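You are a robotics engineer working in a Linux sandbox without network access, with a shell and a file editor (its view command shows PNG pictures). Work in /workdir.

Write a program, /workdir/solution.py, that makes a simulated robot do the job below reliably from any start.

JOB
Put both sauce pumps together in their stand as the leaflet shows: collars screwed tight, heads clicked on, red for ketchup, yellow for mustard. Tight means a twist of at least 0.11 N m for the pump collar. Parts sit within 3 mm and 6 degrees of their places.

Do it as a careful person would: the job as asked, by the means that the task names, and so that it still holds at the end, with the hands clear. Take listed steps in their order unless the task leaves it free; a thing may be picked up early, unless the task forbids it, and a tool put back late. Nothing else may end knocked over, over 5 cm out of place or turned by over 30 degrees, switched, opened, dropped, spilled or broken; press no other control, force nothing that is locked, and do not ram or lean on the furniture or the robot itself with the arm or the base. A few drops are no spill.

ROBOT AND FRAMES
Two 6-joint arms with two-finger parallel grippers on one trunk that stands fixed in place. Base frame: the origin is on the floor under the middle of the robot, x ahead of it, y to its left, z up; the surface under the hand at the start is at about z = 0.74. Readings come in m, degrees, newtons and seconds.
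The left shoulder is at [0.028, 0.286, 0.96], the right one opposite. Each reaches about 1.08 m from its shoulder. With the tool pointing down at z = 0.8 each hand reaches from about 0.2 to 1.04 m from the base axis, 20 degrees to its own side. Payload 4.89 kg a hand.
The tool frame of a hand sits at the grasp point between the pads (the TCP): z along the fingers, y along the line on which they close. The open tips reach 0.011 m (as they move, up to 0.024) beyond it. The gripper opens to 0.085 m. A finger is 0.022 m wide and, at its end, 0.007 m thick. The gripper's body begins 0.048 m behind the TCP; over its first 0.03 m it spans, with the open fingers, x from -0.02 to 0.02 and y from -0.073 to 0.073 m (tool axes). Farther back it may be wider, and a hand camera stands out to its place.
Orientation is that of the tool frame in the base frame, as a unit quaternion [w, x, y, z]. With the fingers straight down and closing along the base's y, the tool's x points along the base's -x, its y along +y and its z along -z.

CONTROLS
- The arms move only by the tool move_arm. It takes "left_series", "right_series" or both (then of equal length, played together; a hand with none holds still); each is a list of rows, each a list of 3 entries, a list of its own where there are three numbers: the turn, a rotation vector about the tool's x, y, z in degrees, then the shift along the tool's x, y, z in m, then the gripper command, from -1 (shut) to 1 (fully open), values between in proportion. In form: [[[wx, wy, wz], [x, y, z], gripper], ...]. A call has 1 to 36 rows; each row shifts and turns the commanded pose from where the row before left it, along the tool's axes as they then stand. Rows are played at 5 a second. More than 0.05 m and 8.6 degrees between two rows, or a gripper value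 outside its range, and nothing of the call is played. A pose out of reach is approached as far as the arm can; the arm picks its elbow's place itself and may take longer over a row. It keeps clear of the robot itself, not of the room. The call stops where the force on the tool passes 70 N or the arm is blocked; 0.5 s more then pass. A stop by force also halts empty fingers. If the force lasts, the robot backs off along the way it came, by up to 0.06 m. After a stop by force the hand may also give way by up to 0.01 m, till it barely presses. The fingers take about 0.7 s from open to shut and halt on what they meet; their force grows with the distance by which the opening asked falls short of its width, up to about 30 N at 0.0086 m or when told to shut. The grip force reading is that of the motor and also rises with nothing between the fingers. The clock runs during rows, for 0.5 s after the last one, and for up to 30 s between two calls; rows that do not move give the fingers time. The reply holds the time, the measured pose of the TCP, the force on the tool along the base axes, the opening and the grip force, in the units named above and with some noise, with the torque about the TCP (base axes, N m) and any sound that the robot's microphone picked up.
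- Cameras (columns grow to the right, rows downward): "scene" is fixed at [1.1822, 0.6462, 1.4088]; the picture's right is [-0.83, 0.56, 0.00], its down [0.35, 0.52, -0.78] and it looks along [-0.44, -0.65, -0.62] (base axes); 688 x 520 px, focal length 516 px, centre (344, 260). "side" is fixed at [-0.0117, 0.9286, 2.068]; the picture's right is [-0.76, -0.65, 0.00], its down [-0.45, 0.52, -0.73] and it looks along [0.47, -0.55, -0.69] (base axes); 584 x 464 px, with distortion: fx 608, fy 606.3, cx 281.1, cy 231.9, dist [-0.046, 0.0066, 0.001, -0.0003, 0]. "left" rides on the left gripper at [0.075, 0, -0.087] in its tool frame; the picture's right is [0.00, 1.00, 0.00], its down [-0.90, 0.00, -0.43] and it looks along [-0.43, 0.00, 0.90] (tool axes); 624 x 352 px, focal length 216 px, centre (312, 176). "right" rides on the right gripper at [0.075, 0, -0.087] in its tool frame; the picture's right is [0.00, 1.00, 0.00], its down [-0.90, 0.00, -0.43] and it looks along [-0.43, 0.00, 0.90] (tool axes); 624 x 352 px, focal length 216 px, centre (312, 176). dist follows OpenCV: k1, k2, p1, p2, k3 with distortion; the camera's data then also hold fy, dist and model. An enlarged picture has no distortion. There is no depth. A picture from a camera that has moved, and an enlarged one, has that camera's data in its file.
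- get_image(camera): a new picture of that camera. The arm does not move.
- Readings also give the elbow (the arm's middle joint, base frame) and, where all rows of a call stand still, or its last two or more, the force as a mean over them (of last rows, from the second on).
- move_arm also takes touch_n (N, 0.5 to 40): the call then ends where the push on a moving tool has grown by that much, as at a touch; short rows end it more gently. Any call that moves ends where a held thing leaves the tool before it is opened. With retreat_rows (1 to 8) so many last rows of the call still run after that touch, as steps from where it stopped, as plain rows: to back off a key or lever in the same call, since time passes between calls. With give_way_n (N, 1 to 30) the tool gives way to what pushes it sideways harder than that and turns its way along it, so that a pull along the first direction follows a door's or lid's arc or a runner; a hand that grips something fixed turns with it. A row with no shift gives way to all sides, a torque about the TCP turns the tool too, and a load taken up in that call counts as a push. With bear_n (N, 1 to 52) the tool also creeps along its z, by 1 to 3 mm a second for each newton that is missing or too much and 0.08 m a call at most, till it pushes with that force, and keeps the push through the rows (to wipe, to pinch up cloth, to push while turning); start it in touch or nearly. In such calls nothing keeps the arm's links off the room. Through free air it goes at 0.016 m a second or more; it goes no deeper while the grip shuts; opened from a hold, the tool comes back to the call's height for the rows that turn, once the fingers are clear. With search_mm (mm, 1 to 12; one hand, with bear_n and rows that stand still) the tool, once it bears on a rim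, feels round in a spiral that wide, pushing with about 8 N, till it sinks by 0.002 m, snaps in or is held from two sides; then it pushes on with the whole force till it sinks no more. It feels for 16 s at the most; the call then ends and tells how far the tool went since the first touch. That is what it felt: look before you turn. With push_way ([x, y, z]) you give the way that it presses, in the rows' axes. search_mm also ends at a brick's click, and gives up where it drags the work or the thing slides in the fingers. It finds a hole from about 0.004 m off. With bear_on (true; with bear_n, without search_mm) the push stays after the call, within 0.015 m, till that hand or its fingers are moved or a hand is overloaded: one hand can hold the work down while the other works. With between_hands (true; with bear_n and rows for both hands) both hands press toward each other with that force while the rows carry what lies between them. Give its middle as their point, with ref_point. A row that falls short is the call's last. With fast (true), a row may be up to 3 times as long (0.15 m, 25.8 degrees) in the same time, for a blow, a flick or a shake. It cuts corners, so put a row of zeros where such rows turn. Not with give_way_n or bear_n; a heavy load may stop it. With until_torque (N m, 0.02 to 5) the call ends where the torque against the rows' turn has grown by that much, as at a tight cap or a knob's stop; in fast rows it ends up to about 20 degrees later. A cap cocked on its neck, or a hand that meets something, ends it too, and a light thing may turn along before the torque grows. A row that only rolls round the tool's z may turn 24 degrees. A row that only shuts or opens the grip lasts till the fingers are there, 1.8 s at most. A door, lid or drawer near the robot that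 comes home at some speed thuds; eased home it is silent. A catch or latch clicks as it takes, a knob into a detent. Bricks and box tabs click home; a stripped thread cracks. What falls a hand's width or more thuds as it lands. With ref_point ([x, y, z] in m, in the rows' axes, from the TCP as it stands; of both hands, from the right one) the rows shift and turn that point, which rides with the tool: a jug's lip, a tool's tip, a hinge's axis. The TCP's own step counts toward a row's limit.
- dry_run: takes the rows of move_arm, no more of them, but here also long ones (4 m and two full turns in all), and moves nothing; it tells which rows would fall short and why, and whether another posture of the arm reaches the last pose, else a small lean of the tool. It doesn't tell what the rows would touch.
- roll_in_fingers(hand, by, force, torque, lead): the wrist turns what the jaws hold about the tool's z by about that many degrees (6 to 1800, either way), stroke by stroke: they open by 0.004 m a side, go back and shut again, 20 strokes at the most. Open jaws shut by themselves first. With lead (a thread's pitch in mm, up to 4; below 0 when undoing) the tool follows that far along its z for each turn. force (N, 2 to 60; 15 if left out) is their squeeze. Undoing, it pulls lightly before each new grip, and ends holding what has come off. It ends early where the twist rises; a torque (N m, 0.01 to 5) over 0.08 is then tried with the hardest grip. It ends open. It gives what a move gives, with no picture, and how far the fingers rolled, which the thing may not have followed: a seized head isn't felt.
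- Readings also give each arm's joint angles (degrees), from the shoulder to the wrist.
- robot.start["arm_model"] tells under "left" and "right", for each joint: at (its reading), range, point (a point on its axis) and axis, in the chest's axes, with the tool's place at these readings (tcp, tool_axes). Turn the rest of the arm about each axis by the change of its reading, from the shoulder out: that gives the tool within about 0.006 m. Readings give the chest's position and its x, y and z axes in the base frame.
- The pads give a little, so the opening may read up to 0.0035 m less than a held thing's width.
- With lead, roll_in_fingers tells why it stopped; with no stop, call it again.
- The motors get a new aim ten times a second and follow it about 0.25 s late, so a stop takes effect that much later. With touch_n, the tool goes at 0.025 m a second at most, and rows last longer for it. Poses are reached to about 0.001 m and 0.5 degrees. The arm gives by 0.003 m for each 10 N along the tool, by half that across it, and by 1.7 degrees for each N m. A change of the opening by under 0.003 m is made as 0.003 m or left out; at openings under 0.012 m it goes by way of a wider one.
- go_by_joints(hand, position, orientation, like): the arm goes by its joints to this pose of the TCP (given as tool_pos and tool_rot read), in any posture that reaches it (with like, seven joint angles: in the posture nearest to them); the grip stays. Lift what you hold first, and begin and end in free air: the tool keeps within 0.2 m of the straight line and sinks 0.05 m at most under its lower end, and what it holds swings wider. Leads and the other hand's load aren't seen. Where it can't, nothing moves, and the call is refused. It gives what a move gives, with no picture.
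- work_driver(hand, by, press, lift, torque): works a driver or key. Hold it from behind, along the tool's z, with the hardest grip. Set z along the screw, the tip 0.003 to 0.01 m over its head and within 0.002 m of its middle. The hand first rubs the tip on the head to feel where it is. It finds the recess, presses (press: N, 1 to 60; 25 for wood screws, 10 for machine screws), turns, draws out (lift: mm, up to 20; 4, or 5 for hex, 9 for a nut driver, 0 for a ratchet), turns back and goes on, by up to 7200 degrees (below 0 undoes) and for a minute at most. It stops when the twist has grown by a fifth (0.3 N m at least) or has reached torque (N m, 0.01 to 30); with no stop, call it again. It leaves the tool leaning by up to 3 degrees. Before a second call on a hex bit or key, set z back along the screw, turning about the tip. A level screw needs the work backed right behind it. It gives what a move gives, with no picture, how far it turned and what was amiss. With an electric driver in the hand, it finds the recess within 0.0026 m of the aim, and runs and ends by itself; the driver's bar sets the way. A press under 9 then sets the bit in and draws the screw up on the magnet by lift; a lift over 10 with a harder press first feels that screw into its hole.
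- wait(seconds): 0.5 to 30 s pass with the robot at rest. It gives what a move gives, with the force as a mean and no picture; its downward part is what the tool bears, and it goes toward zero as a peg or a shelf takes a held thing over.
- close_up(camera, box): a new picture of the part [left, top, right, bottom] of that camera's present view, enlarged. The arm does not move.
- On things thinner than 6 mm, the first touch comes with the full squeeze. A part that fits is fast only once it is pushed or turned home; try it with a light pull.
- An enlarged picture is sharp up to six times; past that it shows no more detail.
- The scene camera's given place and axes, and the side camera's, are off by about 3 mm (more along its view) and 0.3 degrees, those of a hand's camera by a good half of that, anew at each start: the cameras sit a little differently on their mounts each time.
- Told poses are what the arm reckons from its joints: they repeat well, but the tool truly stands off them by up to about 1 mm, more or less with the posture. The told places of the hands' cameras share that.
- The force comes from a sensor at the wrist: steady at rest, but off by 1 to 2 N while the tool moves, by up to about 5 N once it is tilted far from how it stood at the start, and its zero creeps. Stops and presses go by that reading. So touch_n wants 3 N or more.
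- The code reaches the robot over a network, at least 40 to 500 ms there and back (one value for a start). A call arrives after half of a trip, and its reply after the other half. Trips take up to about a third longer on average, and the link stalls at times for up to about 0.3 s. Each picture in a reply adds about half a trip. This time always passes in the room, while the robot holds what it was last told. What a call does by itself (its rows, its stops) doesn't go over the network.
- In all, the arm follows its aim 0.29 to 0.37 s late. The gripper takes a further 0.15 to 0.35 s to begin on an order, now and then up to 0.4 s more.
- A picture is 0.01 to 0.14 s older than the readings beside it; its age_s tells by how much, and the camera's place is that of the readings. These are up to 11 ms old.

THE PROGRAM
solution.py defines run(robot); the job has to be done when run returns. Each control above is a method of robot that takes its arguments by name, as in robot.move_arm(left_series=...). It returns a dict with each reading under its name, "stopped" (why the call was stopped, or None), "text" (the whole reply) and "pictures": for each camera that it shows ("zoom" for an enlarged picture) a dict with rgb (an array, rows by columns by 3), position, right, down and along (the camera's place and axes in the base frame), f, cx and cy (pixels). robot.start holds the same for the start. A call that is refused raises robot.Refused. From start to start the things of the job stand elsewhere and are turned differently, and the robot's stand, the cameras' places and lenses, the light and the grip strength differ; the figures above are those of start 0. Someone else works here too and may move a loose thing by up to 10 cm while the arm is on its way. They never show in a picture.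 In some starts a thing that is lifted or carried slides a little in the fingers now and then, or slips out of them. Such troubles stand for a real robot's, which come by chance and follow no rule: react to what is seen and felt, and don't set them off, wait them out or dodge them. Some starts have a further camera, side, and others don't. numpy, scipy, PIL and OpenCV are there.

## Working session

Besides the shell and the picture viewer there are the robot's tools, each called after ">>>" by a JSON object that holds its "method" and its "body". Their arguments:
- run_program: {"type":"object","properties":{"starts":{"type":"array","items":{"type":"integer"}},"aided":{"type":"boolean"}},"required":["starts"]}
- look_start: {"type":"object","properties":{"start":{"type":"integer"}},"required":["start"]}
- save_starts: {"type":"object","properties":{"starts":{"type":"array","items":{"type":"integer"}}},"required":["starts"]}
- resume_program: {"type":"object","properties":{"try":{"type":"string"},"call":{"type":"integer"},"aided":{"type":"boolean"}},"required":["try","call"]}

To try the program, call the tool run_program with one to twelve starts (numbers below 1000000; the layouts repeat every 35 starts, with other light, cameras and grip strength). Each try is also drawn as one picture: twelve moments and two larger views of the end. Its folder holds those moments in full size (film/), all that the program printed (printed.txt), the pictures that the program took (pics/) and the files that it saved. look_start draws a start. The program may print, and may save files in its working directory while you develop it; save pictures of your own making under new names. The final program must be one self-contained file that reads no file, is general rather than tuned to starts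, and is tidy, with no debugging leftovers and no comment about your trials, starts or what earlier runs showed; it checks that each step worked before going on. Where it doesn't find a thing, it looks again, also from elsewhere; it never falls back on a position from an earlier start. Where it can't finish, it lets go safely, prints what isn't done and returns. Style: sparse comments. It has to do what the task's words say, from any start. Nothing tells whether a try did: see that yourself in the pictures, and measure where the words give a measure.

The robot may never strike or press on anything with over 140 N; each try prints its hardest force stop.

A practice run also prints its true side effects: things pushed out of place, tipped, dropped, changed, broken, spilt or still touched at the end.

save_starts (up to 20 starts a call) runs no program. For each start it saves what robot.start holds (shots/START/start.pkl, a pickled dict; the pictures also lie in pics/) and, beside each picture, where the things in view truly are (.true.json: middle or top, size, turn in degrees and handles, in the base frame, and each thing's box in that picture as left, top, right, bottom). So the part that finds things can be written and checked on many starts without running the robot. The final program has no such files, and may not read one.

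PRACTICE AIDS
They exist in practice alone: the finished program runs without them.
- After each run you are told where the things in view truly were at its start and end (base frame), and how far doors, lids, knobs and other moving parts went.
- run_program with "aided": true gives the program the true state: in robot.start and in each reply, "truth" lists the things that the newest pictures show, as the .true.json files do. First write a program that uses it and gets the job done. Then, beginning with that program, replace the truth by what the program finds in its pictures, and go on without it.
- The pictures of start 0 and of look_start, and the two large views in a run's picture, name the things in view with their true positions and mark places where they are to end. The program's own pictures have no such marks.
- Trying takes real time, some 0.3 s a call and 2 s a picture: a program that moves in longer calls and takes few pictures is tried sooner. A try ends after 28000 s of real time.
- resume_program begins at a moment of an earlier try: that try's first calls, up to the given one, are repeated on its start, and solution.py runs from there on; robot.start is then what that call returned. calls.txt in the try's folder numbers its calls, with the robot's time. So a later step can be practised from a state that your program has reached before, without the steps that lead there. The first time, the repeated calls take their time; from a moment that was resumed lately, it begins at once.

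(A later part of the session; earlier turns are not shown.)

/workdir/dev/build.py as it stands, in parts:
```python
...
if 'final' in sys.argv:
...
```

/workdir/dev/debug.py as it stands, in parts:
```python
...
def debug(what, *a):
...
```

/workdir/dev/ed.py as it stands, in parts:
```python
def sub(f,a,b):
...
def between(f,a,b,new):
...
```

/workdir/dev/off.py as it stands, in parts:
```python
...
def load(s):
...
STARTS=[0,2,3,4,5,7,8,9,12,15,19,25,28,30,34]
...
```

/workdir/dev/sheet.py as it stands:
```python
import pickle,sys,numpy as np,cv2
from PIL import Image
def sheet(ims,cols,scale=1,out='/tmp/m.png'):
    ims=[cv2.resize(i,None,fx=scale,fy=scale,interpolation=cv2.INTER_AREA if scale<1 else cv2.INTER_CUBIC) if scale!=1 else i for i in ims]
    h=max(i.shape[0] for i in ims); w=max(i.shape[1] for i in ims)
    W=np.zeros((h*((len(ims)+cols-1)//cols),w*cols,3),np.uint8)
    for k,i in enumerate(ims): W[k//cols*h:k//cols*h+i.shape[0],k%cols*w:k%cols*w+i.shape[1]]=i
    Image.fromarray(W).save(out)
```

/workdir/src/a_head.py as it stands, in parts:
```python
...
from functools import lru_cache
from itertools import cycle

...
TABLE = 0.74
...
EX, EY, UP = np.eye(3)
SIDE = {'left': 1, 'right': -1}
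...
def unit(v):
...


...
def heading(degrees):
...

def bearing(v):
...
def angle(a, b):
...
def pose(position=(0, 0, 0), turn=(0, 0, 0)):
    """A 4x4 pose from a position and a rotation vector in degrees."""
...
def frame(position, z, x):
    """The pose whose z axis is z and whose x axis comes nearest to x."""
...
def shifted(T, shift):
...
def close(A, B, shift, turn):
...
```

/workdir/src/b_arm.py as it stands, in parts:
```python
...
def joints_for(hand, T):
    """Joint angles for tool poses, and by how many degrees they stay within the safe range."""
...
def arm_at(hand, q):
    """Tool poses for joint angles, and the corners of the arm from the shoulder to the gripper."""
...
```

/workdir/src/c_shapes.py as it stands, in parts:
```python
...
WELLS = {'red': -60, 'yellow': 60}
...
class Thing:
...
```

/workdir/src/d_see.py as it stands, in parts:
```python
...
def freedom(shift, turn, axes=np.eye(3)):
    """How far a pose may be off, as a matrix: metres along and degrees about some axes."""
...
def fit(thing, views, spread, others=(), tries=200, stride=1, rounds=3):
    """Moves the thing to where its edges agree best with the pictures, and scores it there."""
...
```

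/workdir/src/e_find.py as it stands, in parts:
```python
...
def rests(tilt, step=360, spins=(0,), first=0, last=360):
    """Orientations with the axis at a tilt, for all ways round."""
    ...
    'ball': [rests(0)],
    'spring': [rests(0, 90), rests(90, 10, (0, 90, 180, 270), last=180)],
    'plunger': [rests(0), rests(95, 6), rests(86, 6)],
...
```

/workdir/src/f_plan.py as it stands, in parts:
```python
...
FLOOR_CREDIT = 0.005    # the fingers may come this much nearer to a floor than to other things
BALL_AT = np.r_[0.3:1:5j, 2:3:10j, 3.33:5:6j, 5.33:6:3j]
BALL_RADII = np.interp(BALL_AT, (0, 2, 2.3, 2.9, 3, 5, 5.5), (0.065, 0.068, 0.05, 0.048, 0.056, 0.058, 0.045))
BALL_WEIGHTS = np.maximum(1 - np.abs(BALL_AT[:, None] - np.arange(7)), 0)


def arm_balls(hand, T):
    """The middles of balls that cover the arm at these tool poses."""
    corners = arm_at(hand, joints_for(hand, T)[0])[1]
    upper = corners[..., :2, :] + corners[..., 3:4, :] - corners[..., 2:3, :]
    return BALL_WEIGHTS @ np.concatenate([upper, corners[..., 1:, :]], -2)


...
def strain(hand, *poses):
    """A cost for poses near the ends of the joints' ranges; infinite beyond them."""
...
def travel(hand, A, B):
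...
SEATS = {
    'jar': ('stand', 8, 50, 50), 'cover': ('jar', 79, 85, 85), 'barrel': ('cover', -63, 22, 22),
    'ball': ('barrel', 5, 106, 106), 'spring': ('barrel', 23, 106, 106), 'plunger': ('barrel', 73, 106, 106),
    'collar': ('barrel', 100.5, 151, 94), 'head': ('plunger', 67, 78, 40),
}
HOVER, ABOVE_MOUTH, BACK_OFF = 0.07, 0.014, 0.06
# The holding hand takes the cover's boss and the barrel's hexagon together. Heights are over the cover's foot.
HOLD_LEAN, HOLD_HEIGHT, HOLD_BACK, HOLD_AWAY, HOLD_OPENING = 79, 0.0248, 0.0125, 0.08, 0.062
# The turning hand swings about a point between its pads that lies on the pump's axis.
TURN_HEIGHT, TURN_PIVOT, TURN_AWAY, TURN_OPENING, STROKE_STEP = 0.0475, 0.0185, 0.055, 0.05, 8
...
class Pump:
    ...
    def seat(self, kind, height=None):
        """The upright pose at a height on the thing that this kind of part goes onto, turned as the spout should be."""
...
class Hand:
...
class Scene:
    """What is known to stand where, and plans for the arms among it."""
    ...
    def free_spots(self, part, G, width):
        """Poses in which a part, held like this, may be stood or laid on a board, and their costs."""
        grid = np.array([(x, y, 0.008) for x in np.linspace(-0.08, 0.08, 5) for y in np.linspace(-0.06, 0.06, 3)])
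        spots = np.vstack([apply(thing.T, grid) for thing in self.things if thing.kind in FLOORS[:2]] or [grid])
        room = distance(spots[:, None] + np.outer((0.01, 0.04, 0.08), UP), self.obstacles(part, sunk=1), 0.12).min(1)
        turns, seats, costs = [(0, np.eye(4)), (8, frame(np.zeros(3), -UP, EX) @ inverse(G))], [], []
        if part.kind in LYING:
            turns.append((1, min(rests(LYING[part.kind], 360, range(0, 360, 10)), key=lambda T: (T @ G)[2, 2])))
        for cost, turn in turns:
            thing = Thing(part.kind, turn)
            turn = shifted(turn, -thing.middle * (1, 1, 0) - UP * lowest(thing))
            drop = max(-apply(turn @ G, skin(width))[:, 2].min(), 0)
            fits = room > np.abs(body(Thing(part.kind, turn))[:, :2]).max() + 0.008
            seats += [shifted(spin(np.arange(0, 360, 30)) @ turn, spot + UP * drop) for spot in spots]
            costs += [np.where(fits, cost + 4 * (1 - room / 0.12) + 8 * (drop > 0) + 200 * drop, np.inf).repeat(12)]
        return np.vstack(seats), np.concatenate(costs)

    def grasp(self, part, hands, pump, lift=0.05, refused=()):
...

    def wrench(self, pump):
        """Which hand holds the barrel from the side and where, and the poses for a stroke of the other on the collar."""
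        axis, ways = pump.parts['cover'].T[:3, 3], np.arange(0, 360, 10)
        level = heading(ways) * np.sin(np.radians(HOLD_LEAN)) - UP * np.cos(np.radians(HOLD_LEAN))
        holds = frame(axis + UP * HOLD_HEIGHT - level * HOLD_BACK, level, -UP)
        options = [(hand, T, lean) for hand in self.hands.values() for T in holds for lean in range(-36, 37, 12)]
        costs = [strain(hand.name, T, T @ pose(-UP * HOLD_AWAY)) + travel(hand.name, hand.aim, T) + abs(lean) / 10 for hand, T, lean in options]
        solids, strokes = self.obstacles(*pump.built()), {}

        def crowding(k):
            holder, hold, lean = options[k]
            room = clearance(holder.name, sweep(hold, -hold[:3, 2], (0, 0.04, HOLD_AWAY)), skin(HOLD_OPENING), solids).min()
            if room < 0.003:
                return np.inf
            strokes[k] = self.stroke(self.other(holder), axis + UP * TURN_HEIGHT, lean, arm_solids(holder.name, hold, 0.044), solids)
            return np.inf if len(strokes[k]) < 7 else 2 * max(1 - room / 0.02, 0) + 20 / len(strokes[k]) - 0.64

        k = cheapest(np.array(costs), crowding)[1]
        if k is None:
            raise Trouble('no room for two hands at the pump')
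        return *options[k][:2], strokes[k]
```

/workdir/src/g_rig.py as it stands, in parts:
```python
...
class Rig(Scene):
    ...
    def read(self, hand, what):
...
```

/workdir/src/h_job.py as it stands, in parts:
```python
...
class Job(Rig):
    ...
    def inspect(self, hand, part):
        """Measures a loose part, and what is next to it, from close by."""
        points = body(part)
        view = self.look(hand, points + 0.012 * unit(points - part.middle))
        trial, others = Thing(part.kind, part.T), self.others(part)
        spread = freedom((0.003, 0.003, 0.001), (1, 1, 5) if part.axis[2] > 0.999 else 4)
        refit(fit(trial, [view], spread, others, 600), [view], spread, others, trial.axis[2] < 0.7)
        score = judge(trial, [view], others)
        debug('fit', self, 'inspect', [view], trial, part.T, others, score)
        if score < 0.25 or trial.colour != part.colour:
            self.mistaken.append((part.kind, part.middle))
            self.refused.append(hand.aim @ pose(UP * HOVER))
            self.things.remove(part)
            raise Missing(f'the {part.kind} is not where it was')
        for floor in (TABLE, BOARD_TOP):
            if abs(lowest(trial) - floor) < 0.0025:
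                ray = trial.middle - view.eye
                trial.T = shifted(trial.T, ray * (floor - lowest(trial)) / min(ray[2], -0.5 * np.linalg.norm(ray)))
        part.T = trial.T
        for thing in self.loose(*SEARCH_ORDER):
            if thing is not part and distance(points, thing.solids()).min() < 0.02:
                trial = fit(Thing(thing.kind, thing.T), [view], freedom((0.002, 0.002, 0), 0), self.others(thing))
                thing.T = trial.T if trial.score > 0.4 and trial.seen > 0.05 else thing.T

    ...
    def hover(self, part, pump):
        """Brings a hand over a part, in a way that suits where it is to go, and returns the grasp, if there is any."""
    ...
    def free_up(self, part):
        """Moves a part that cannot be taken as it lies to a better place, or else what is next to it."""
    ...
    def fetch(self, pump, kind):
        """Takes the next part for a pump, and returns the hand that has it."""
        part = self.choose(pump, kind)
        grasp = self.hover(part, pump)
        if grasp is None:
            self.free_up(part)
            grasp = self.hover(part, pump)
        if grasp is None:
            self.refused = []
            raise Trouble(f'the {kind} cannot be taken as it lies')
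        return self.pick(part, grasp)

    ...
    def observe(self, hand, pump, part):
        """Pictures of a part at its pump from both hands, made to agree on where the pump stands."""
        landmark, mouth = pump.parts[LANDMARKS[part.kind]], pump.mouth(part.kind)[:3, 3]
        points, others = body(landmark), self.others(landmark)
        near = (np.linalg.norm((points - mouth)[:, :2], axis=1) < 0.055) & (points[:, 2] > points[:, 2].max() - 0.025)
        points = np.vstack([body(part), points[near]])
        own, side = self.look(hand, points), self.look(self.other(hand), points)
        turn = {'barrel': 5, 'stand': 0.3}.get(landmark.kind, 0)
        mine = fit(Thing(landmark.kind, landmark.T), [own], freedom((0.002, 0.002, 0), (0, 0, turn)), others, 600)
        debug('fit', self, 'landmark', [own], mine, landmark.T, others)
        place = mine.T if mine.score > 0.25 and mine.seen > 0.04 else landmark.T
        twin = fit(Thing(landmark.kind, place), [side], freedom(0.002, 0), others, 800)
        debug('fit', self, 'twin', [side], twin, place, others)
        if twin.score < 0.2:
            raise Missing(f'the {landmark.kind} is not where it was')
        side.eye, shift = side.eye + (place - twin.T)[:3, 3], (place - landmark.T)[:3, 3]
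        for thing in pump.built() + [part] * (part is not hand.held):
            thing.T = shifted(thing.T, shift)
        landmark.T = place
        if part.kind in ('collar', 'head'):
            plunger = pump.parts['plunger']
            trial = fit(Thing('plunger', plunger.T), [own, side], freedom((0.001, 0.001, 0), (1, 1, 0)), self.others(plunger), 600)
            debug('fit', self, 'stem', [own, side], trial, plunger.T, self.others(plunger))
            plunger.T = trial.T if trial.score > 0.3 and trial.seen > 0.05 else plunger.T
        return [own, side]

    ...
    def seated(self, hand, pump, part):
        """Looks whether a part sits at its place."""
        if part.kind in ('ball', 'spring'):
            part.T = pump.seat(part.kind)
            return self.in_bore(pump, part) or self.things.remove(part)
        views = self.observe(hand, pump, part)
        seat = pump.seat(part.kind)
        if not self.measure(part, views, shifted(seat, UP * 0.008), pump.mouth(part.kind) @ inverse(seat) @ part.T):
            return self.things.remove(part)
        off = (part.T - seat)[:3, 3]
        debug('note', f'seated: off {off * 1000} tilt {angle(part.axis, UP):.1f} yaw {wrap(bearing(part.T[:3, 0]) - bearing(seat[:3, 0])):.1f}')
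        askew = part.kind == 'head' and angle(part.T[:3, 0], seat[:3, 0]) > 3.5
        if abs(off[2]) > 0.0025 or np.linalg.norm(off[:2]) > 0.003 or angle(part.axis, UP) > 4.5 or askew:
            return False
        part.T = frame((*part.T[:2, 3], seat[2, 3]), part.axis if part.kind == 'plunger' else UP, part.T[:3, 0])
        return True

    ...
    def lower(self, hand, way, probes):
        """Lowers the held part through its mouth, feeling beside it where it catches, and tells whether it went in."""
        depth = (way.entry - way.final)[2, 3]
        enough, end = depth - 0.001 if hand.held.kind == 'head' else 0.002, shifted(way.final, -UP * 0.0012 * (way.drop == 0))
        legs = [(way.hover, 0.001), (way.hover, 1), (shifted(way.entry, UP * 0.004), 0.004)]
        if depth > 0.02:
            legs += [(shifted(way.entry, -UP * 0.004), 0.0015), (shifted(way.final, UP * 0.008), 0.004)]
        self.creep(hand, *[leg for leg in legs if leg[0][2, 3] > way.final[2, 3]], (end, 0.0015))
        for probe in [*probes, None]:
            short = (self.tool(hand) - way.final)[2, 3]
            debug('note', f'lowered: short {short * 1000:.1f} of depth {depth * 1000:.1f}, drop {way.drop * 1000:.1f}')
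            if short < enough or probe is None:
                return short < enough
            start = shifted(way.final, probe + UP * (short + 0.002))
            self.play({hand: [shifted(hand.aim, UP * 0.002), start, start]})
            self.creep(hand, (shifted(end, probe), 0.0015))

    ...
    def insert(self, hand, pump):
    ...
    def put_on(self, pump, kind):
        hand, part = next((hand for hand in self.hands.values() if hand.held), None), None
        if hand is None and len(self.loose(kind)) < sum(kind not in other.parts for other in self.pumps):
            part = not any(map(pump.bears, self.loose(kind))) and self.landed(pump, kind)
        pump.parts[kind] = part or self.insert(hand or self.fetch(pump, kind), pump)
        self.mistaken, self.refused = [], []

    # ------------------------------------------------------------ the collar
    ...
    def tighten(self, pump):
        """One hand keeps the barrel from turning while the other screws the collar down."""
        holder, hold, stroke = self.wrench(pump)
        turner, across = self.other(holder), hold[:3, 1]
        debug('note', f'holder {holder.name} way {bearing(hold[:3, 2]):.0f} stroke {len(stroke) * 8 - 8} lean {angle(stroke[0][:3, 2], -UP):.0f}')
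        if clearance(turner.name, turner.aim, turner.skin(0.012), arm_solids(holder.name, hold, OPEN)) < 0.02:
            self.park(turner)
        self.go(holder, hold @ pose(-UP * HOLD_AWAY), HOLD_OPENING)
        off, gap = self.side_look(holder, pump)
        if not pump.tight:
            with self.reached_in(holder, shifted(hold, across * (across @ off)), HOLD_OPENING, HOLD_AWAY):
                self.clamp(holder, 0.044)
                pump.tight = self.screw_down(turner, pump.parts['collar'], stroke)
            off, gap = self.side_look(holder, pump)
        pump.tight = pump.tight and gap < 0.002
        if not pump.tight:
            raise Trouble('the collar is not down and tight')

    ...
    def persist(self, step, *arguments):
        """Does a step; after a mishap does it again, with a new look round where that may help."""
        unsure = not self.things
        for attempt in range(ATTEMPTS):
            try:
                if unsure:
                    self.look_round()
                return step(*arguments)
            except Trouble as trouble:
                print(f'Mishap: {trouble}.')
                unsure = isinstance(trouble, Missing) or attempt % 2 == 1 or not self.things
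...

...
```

```bash
cd /workdir; cp -r src bak/src_023; cat > /tmp/e1.py <<'E'
exec(open('/workdir/dev/ed.py').read())
sub('f_plan','''BALL_AT = np.r_[0.3:1:5j, 2:3:10j, 3.33:5:6j, 5.33:6:3j]
BALL_RADII = np.interp(BALL_AT, (0, 2, 2.3, 2.9, 3, 5, 5.5), (0.065, 0.068, 0.05, 0.048, 0.056, 0.058, 0.045))
BALL_WEIGHTS = np.maximum(1 - np.abs(BALL_AT[:, None] - np.arange(7)), 0)
''','''BALL_AT = np.r_[0.3:1:5j, 2:3:10j, 4, 5.33:7:6j, 7.33:8:3j]
BALL_RADII = np.interp(BALL_AT, (0, 2, 2.3, 2.9, 3, 4, 5, 7, 7.5), (0.065, 0.068, 0.05, 0.048, 0.056, 0.045, 0.056, 0.058, 0.045))
BALL_WEIGHTS = np.maximum(1 - np.abs(BALL_AT[:, None] - np.arange(9)), 0)
''')
sub('f_plan','''    return BALL_WEIGHTS @ np.concatenate([upper, corners[..., 1:, :]], -2)
''','''    stub = corners[..., 2:3, :] + 0.05 * unit(corners[..., 2:3, :] - corners[..., 1:2, :])
    return BALL_WEIGHTS @ np.concatenate([upper, corners[..., 1:3, :], stub, corners[..., 2:, :]], -2)
''')
sub('f_plan','''# The holding hand takes the cover's boss and the barrel's hexagon together. Heights are over the cover's foot.
HOLD_LEAN, HOLD_HEIGHT, HOLD_BACK, HOLD_AWAY, HOLD_OPENING = 79, 0.0248, 0.0125, 0.08, 0.062
''','''# The holding hand takes the cover's boss and the barrel's hexagon together: its lean, the height over the cover's foot
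# at which it points, how far short of that it stays, and a cost.
HOLDS = ((79, 0.0248, 0.0125, 0), (72, 0.0235, 0.0165, 1))
HOLD_AWAY, HOLD_OPENING = 0.08, 0.062
''')
between('f_plan','    def wrench(self, pump):','        solids, strokes =','''    def wrench(self, pump, refused=()):
        """Which hand holds the barrel from the side and where, and the poses for a stroke of the other on the collar."""
        axis, options, costs = pump.parts['cover'].T[:3, 3], [], []
        for (slant, height, back, cost), way, hand in product(HOLDS, range(0, 360, 10), self.hands.values()):
            T = frame(axis + UP * height, heading(way) - UP / np.tan(np.radians(slant)), -UP) @ pose(-UP * back)
            cost += strain(hand.name, T, T @ pose(-UP * HOLD_AWAY)) + travel(hand.name, hand.aim, T)
            cost += 3 * sum(close(T, R, 0.03, 25) for R in refused)
            options += [(hand, T, lean) for lean in range(-36, 37, 12)]
            costs += [cost + abs(lean) / 10 for lean in range(-36, 37, 12)]
''')
sub('a_head','from itertools import cycle','from itertools import cycle, product')
sub('h_job','''        holder, hold, stroke = self.wrench(pump)
''','''        holder, hold, stroke = self.wrench(pump, self.refused)
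        self.refused.append(hold)
''')
sub('h_job','''        pump.parts[kind] = part or self.insert(hand or self.fetch(pump, kind), pump)
        self.mistaken, self.refused = [], []
''','''        pump.parts[kind] = part or self.insert(hand or self.fetch(pump, kind), pump)
''')
sub('h_job','''        unsure = not self.things
        for attempt''','''        unsure, self.mistaken, self.refused = not self.things, [], []
        for attempt''')
sub('h_job','''        if score < 0.25 or trial.colour''','''        if score < 0.19 or trial.colour''')
sub('h_job','''        turn = {'barrel': 5, 'stand': 0.3}.get(landmark.kind, 0)
        mine = fit(Thing(landmark.kind, landmark.T), [own], freedom((0.002, 0.002, 0), (0, 0, turn)), others, 600)
        debug('fit', self, 'landmark', [own], mine, landmark.T, others)
        place = mine.T if mine.score > 0.25 and mine.seen > 0.04 else landmark.T
''','''        turn, level = {'barrel': 5, 'stand': 0.3}.get(landmark.kind, 0), angle(own.eye - points[-1], UP) > 60
        mine = fit(Thing(landmark.kind, landmark.T), [own], freedom((0.002, 0.002, 0.001 * level), (0, 0, turn)), others, 600)
        debug('fit', self, 'landmark', [own], mine, landmark.T, others)
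        place = mine.T if mine.score > 0.25 and mine.seen > 0.04 else landmark.T
        sink = UP * (landmark.T - place)[2, 3]
        place, own.eye, own.tool = shifted(place, sink), own.eye + sink, shifted(own.tool, sink)
''')
E
python3 /tmp/e1.py; cat dev/ed.py; sed -n '/def wrench/,$p' src/f_plan.py
```

```text
def sub(f,a,b):
    f='/workdir/src/'+f+'.py'; s=open(f).read(); assert s.count(a)==1,(f,a,s.count(a)); open(f,'w').write(s.replace(a,b))
def between(f,a,b,new):
    f='/workdir/src/'+f+'.py'; s=open(f).read(); i=s.index(a); j=s.index(b,i) if b else len(s); open(f,'w').write(s[:i]+new+s[j:])
    def wrench(self, pump, refused=()):
        """Which hand holds the barrel from the side and where, and the poses for a stroke of the other on the collar."""
        axis, options, costs = pump.parts['cover'].T[:3, 3], [], []
        for (slant, height, back, cost), way, hand in product(HOLDS, range(0, 360, 10), self.hands.values()):
            T = frame(axis + UP * height, heading(way) - UP / np.tan(np.radians(slant)), -UP) @ pose(-UP * back)
            cost += strain(hand.name, T, T @ pose(-UP * HOLD_AWAY)) + travel(hand.name, hand.aim, T)
            cost += 3 * sum(close(T, R, 0.03, 25) for R in refused)
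            options += [(hand, T, lean) for lean in range(-36, 37, 12)]
            costs += [cost + abs(lean) / 10 for lean in range(-36, 37, 12)]
        solids, strokes = self.obstacles(*pump.built()), {}

        def crowding(k):
            holder, hold, lean = options[k]
            room = clearance(holder.name, sweep(hold, -hold[:3, 2], (0, 0.04, HOLD_AWAY)), skin(HOLD_OPENING), solids).min()
            if room < 0.003:
                return np.inf
            strokes[k] = self.stroke(self.other(holder), axis + UP * TURN_HEIGHT, lean, arm_solids(holder.name, hold, 0.044), solids)
            return np.inf if len(strokes[k]) < 7 else 2 * max(1 - room / 0.02, 0) + 20 / len(strokes[k]) - 0.64

        k = cheapest(np.array(costs), crowding)[1]
        if k is None:
            raise Trouble('no room for two hands at the pump')
        return *options[k][:2], strokes[k]
```

```bash
cd /workdir; cat > /tmp/e2.py <<'E'
exec(open('/workdir/dev/ed.py').read())
sub('h_job','''        enough, end = depth - 0.001 if hand.held.kind == 'head' else 0.002, shifted(way.final, -UP * 0.0012 * (way.drop == 0))
''','''        # A collar that has met the thread must not be lifted again: the barrel would come with it.
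        enough = {'head': depth - 0.001, 'collar': 0.008}.get(hand.held.kind, 0.002)
        end = way.final if way.drop else shifted(way.final, -UP * 0.0012)
''')
sub('h_job','''        if abs(off[2]) > 0.0025 or np.linalg''','''        if abs(off[2]) > (0.0045 if part.kind == 'collar' else 0.0025) or np.linalg''')
sub('h_job','''        grasp = self.hover(part, pump)
        if grasp is None:
            self.free_up(part)
''','''        grasp = self.hover(part, pump)
        if grasp is None and kind == 'spring' and part.axis[2] < 0.7:
            part.T = part.T @ pose(UP * part.shape.height, EX * 180)
            grasp = self.hover(part, pump)
        if grasp is None:
            self.free_up(part)
''')
sub('e_find',"rests(90, 10, (0, 90, 180, 270), last=180)","rests(90, 10, (0, 90, 180, 270), first=90, last=270)")
sub('f_plan','''        return np.vstack(seats), np.concatenate(costs)
''','''        seats = np.vstack(seats)
        pointing_away = 1 + seats[:, 0, 2] - seats[:, 2, 2]
        return seats, np.concatenate(costs) + 1.5 * pointing_away
''')
E
python3 /tmp/e2.py; export OMP_NUM_THREADS=1 OPENBLAS_NUM_THREADS=1; cat dev/t7.py; ls shots | head -50 | tr '\n' ' '; python3 - <<'E'
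import json,glob
f=sorted(glob.glob('/workdir/shots/1/**/*.true.json',recursive=True)); print(f)
d=json.load(open(f[0])); print(type(d)); print([t for t in (d if isinstance(d,list) else d['things']) if 'stand' in t['name']])
E
```

```text
exec(open('/workdir/dev/off.py').read())
from multiprocessing import Pool
def one(s):
    P=load(s); TR=[x for x in map(from_truth,truths(P)) if x]; V=views_of(P); t0=time.time()
    se=Search(V,(0.44,-0.64),(1.12,0.64)); known=[]; msg=[]
    for kind,n in (('left board',1),('right board',1),('stand',1),('leaflet',1),('jar',2),('cover',2),('head',2),('barrel',2),('collar',2),('plunger',2),('spring',2),('ball',2)):
        t1=time.time(); F=se.find(kind,n,known,lambda t:True); known+=F; m=f'{kind[:6]}:'; bad=len(F)<n
        for t in F:
            c=t.middle if kind!='head' else at(t.T,0.0155,0,0.011)
            tr=[x for x in TR if x[0]==kind]
            x=min(tr,key=lambda x:np.linalg.norm(x[1]-c)) if tr else None
            if x and (np.linalg.norm(x[1]-c)<0.1 or kind!='head'):
                e=np.linalg.norm(c-x[1])*1000; dt=abs(angle(t.axis,UP)-x[2])
                m+=f' {t.score:.2f}'+(f' y{wrap(bearing(t.T[:3,0])-x[3]):.0f}' if kind=='stand' else '')
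                if e>(3.5 if kind!='head' else 7) or (dt>4 and kind!='ball'): m+=f'[e={(c-x[1])*1000} tilt {angle(t.axis,UP):.0f}/{x[2]}]'
            else: m+=f' {t.score:.2f}'+(f'{t.colour[0]}' if kind=='head' else '')+(f' {t.T[:2,3]*1000} {bearing(t.T[:3,0]):.0f}' if kind=='leaflet' else '')
        rest=[t for t in se.tried if all(np.linalg.norm(t.middle-f.middle)>0.03 for f in F)]
        if bad: m+=' MISSING'
        if rest and (bad or 'board' not in kind): b=max(rest,key=lambda t:t.score); m+=f' ({b.score:.2f})'
        msg.append(m)
    pickle.dump([(t.kind,t.T,t.colour) for t in known],open(f'/tmp/found{s}.pkl','wb'))
    return f'START {s} {time.time()-t0:.0f}s '+'; '.join(msg)
if __name__=='__main__':
    S=[int(a) for a in sys.argv[1:]] or STARTS
    with Pool(2) as p:
        for m in p.imap(one,S): print(m)
0 1 10 11 12 13 14 15 16 17 18 19 2 20 21 22 23 24 25 26 27 28 29 3 30 31 32 33 34 4 5 6 7 8 9 ['/workdir/shots/1/pics/000_left.true.json', '/workdir/shots/1/pics/000_right.true.json', '/workdir/shots/1/pics/000_scene.true.json', '/workdir/shots/1/pics/000_side.true.json']
<class 'dict'>
[{'name': 'sauce pump stand', 'centre': [0.654, -0.062, 0.765], 'size': [0.244, 0.128, 0.05], 'yaw': -94.0, 'tilt': 0, 'foot_top_z': [0.74, 0.79], 'box': [119, 147, 251, 214]}]
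```

```bash
cd /workdir; export OMP_NUM_THREADS=1 OPENBLAS_NUM_THREADS=1; cat > /tmp/w1.py <<'E'
exec(open('/workdir/dev/off.py').read())
for s in STARTS:
    F=[Thing(k,T,c) for k,T,c in pickle.load(open(f'/tmp/found{s}.pkl','rb'))]
    st=[t for t in F if t.kind=='stand'][0]; lf=[t for t in F if t.kind=='leaflet'][0]
    print(s,st.T[:2,3],round(bearing(st.T[:3,0])),lf.T[:2,3],round(bearing(lf.T[:3,0])), [t.T[:2,3] for t in F if 'board' in t.kind])
names=set()
for s in range(35):
    T=[t for f in glob.glob(f'/workdir/shots/{s}/pics/*.true.json') for t in json.load(open(f))['things']]
    names|={t['name'] for t in T}
    t=[t for t in T if 'stand' in t['name']]
    print(s,t and (t[0]['centre'][:2],t[0]['yaw']),end='; ')
print(names)
E
python3 /tmp/w1.py
```

```text
0 [ 0.76 -0.04] -107 [ 1.02 -0.11] 2 [array([0.84, 0.23]), array([ 0.85, -0.34])]
2 [0.74 0.01] -98 [ 0.96 -0.09] -2 [array([0.8 , 0.29]), array([ 0.79, -0.28])]
3 [0.81 0.01] -89 [1.03 0.03] -1 [array([0.85, 0.28]), array([ 0.85, -0.28])]
4 [ 0.76 -0.  ] -91 [1.01 0.03] -2 [array([0.85, 0.29]), array([ 0.85, -0.28])]
5 [0.7  0.01] -93 [ 0.98 -0.1 ] -1 [array([0.8 , 0.28]), array([ 0.79, -0.28])]
7 [0.78 0.05] -90 [ 0.96 -0.02] -1 [array([0.8 , 0.33]), array([ 0.8 , -0.23])]
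8 [0.7  0.04] -97 [0.97 0.05] 3 [array([0.8 , 0.33]), array([ 0.79, -0.24])]
9 [0.66 0.  ] -64 [ 0.97 -0.01] 3 [array([0.8 , 0.28]), array([ 0.8 , -0.28])]
12 [0.83 0.1 ] -90 [1.03 0.1 ] -2 [array([0.84, 0.39]), array([ 0.85, -0.19])]
15 [0.78 0.09] -89 [0.97 0.11] 3 [array([0.8 , 0.38]), array([ 0.8 , -0.18])]
19 [0.75 0.02] -85 [ 0.98 -0.06] 0 [array([0.8 , 0.28]), array([ 0.79, -0.28])]
25 [ 0.77 -0.02] -89 [ 0.96 -0.03] 1 [array([0.79, 0.29]), array([ 0.79, -0.29])]
28 [0.73 0.08] -93 [0.98 0.16] 1 [array([0.79, 0.38]), array([ 0.8 , -0.19])]
30 [0.87 0.06] 83 [0.57 0.04] 180 [array([ 0.75, -0.23]), array([0.76, 0.34])]
34 [ 0.73 -0.12] -90 [ 0.97 -0.11] 2 [array([0.8 , 0.18]), array([ 0.79, -0.38])]
0 ([0.755, -0.042], -107.0); 1 ([0.654, -0.062], -94.0); 2 ([0.741, 0.009], -98.0); 3 ([0.811, 0.009], -88.0); 4 ([0.765, -0.005], -91.0); 5 ([0.704, 0.012], -93.0); 6 ([0.72, 0.005], -92.0); 7 ([0.78, 0.05], -90.0); 8 ([0.699, 0.037], -96.0); 9 ([0.66, 0.003], -64.0); 10 ([0.727, 0.018], -85.0); 11 ([0.745, -0.01], -90.0); 12 ([0.83, 0.1], -90.0); 13 ([0.66, -0.063], 97.0); 14 ([0.763, 0.097], -91.0); 15 ([0.775, 0.091], -89.0); 16 ([0.669, 0.011], -78.0); 17 ([0.78, -0.1], -90.0); 18 ([0.689, -0.004], -104.0); 19 ([0.752, 0.016], -84.0); 20 ([0.675, -0.006], -91.0); 21 ([0.761, 0.052], -90.0); 22 ([0.669, 0.002], 97.0); 23 ([0.767, 0.055], -87.0); 24 ([0.712, 0.116], -92.0); 25 ([0.774, -0.016], -89.0); 26 ([0.773, -0.099], -115.0); 27 ([0.712, 0.097], -11.0); 28 ([0.734, 0.085], -93.0); 29 ([0.671, -0.018], -178.0); 30 ([0.873, 0.057], 84.0); 31 ([0.765, 0.01], -94.0); 32 ([0.761, 0.001], -96.0); 33 ([0.811, 0.117], -91.0); 34 ([0.734, -0.119], -90.0); {'red pump head', 'sauce pump stand', 'sauce jar', 'pump collar', 'pump barrel', 'valve ball', 'steel jar cover', 'pump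 spring', 'pump plunger'}
```

```bash
cd /workdir; export OMP_NUM_THREADS=1 OPENBLAS_NUM_THREADS=1; cat > dev/twrench.py <<'E'
exec(open('/workdir/dev/off.py').read())
from multiprocessing import Pool
def scene(s):
    if s in STARTS: F=[Thing(k,T,c) for k,T,c in pickle.load(open(f'/tmp/found{s}.pkl','rb'))]
    else:
        F=[Thing(k,T,c) for k,T,c in pickle.load(open(f'/tmp/found25.pkl','rb'))]
        t=[t for f in glob.glob(f'/workdir/shots/{s}/pics/*.true.json') for t in json.load(open(f))['things'] if 'stand' in t['name']][0]
        st=[x for x in F if x.kind=='stand'][0]; dy=t['centre'][1]-st.T[1,3]
        for x in F: x.T=shifted(x.T,(max(t['centre'][0]-0.78,0)*1.3,dy,0))
        st.T=frame((*t['centre'][:2],TABLE),UP,heading(t['yaw']))
    hands={h:Hand(h,frame((0.6,0.35*SIDE[h],1.05),-UP,-EX)) for h in SIDE}
    sc=Scene(hands); sc.things=F; stand=[t for t in F if t.kind=='stand'][0]
    sc.pumps=[Pump(c) for c in WELLS]
    for p in sc.pumps: p.parts['stand']=stand
    for kind in list(SEATS)[:-1]:
        for p,t in zip(sc.pumps,[t for t in F if t.kind==kind]): t.T=p.seat(kind); p.parts[kind]=t
    return sc
def one(s):
    sc=scene(s); m=f'{s:2d}'
    for p in sc.pumps:
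        t0=time.time()
        try:
            h,T,st=sc.wrench(p); c=arm_at(h.name,joints_for(h.name,T)[0])[1]
            m+=f' | {h.name[0]} way {bearing(T[:3,2]):4.0f} slant {angle(T[:3,2],-UP):.0f} z2 {c[2,2]:.3f} stroke {len(st)*8-8:3d} lean {angle(st[0][:3,2],-UP):2.0f} {time.time()-t0:.1f}s'
        except Trouble as e: m+=f' | NONE {time.time()-t0:.1f}s'
    return m
if __name__=='__main__':
    with Pool(2) as p:
        for m in p.imap(one,[int(a) for a in sys.argv[1:]] or range(35)): print(m)
E
python3 dev/twrench.py
```

```text
 0 | l way -110 slant 79 z2 0.984 stroke 240 lean  0 0.2s | r way  110 slant 79 z2 0.991 stroke 240 lean  0 0.1s
 1 | l way -120 slant 79 z2 0.991 stroke 240 lean  0 0.1s | r way  100 slant 79 z2 0.984 stroke 240 lean  0 0.1s
 2 | l way -110 slant 79 z2 0.989 stroke 240 lean  0 0.1s | r way  110 slant 79 z2 0.988 stroke 240 lean  0 0.1s
 3 | r way    0 slant 72 z2 0.837 stroke 240 lean  0 0.2s | l way    0 slant 72 z2 0.837 stroke 240 lean  0 0.4s
 4 | l way -110 slant 79 z2 0.987 stroke 240 lean  0 0.1s | r way  110 slant 79 z2 0.988 stroke 240 lean  0 0.1s
 5 | l way -110 slant 79 z2 0.989 stroke 240 lean  0 0.1s | r way  110 slant 79 z2 0.987 stroke 240 lean  0 0.1s
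 6 | l way -110 slant 79 z2 0.988 stroke 240 lean  0 0.1s | r way  110 slant 79 z2 0.988 stroke 240 lean  0 0.1s
 7 | r way    0 slant 72 z2 0.837 stroke 240 lean  0 0.2s | r way  110 slant 79 z2 0.983 stroke 240 lean  0 0.1s
 8 | l way -110 slant 79 z2 0.990 stroke 240 lean  0 0.1s | r way  110 slant 79 z2 0.984 stroke 240 lean  0 0.1s
 9 | l way -110 slant 79 z2 0.988 stroke 240 lean  0 0.1s | r way  110 slant 79 z2 0.987 stroke 240 lean  0 0.2s
10 | l way -110 slant 79 z2 0.989 stroke 240 lean  0 0.1s | r way  110 slant 79 z2 0.987 stroke 240 lean  0 0.1s
11 | l way -110 slant 79 z2 0.987 stroke 240 lean  0 0.1s | r way  110 slant 79 z2 0.989 stroke 240 lean  0 0.1s
12 | r way    0 slant 72 z2 0.837 stroke 240 lean  0 0.2s | r way    0 slant 72 z2 0.836 stroke 240 lean  0 0.4s
13 | r way  100 slant 79 z2 0.984 stroke 240 lean  0 0.1s | l way -120 slant 79 z2 0.991 stroke 240 lean  0 0.1s
14 | r way    0 slant 72 z2 0.839 stroke 240 lean  0 0.3s | r way  110 slant 79 z2 0.978 stroke 240 lean  0 0.1s
15 | r way    0 slant 72 z2 0.838 stroke 240 lean  0 0.2s | r way   70 slant 72 z2 0.848 stroke 240 lean  0 0.2s
16 | l way -110 slant 79 z2 0.989 stroke 240 lean  0 0.1s | r way  110 slant 79 z2 0.987 stroke 240 lean  0 0.1s
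17 | l way -110 slant 79 z2 0.977 stroke 240 lean  0 0.1s | l way    0 slant 72 z2 0.838 stroke 240 lean  0 0.3s
18 | l way -110 slant 79 z2 0.988 stroke 240 lean  0 0.1s | r way  110 slant 79 z2 0.988 stroke 240 lean  0 0.1s
19 | l way -110 slant 79 z2 0.989 stroke 240 lean  0 0.1s | r way  110 slant 79 z2 0.987 stroke 240 lean  0 0.1s
20 | l way -110 slant 79 z2 0.988 stroke 240 lean  0 0.1s | r way  110 slant 79 z2 0.988 stroke 240 lean  0 0.1s
21 | l way -110 slant 79 z2 0.991 stroke 240 lean  0 0.1s | r way  110 slant 79 z2 0.983 stroke 240 lean  0 0.1s
22 | r way  110 slant 79 z2 0.988 stroke 240 lean  0 0.1s | l way -110 slant 79 z2 0.988 stroke 240 lean  0 0.1s
23 | l way -110 slant 79 z2 0.991 stroke 240 lean  0 0.1s | r way  110 slant 79 z2 0.983 stroke 240 lean  0 0.1s
24 | l way -100 slant 79 z2 0.988 stroke 240 lean  0 0.1s | r way  120 slant 79 z2 0.988 stroke 240 lean  0 0.1s
25 | l way -110 slant 79 z2 0.987 stroke 240 lean  0 0.1s | r way  110 slant 79 z2 0.990 stroke 240 lean  0 0.1s
26 | l way -110 slant 79 z2 0.977 stroke 240 lean  0 0.2s | l way    0 slant 72 z2 0.839 stroke 240 lean  0 0.4s
27 | l way -100 slant 79 z2 0.982 stroke 240 lean  0 0.2s | l way -110 slant 79 z2 0.989 stroke 240 lean  0 0.1s
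28 | l way -100 slant 79 z2 0.986 stroke 240 lean  0 0.1s | r way  120 slant 79 z2 0.991 stroke 240 lean  0 0.1s
29 | r way  110 slant 79 z2 0.984 stroke 240 lean  0 0.2s | l way  -70 slant 72 z2 0.847 stroke 240 lean  0 0.5s
30 | r way   70 slant 72 z2 0.852 stroke 144 lean 12 0.8s | r way   30 slant 72 z2 0.835 stroke 240 lean  0 0.5s
31 | l way -110 slant 79 z2 0.989 stroke 240 lean  0 0.1s | r way  110 slant 79 z2 0.987 stroke 240 lean  0 0.1s
32 | l way -110 slant 79 z2 0.988 stroke 240 lean  0 0.1s | r way  110 slant 79 z2 0.988 stroke 240 lean  0 0.2s
33 | r way    0 slant 72 z2 0.838 stroke 240 lean  0 0.4s | r way   70 slant 72 z2 0.847 stroke 240 lean  0 0.2s
34 | l way -110 slant 79 z2 0.973 stroke 240 lean  0 0.1s | l way    0 slant 72 z2 0.840 stroke 240 lean  0 0.6s
```

```bash
cd /workdir; export OMP_NUM_THREADS=1 OPENBLAS_NUM_THREADS=1; time python3 dev/tplan.py > /tmp/tp.txt; grep -E "START|NONE|TROUBLE" /tmp/tp.txt | cut -c1-220; python3 dev/build.py
```

```text
START 0
START 2
START 3
START 4
START 5
START 7
START 8
  head NONE tilt 81 at [778.8  477.95 754.82] 2.0s transfer ('left', np.float64(0.033600000000000005)) 0.3s | head r c0.1 t0 l0/0 d0 0.4s w126 0.5s r2,12,11 0.1s
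START 9
START 12
START 15
  plun NONE tilt 94 at [700.6  203.73 747.37] 0.2s transfer ('left', np.float64(0.021)) 2.8s | plun r c0.0 t0 l0/0 d0 0.9s w110 0.0s r2,6,9 0.1s
START 19
START 25
  plun NONE tilt 86 at [713.1  113.12 751.86] 1.4s transfer ('left', np.float64(0.021)) 2.1s | plun r c0.0 t0 l0/0 d0 0.7s w55 0.0s r2,7,10 0.1s
START 28
START 30
START 34
1985 lines
real	1m34.644s
user	2m54.603s
sys	0m8.537s
```

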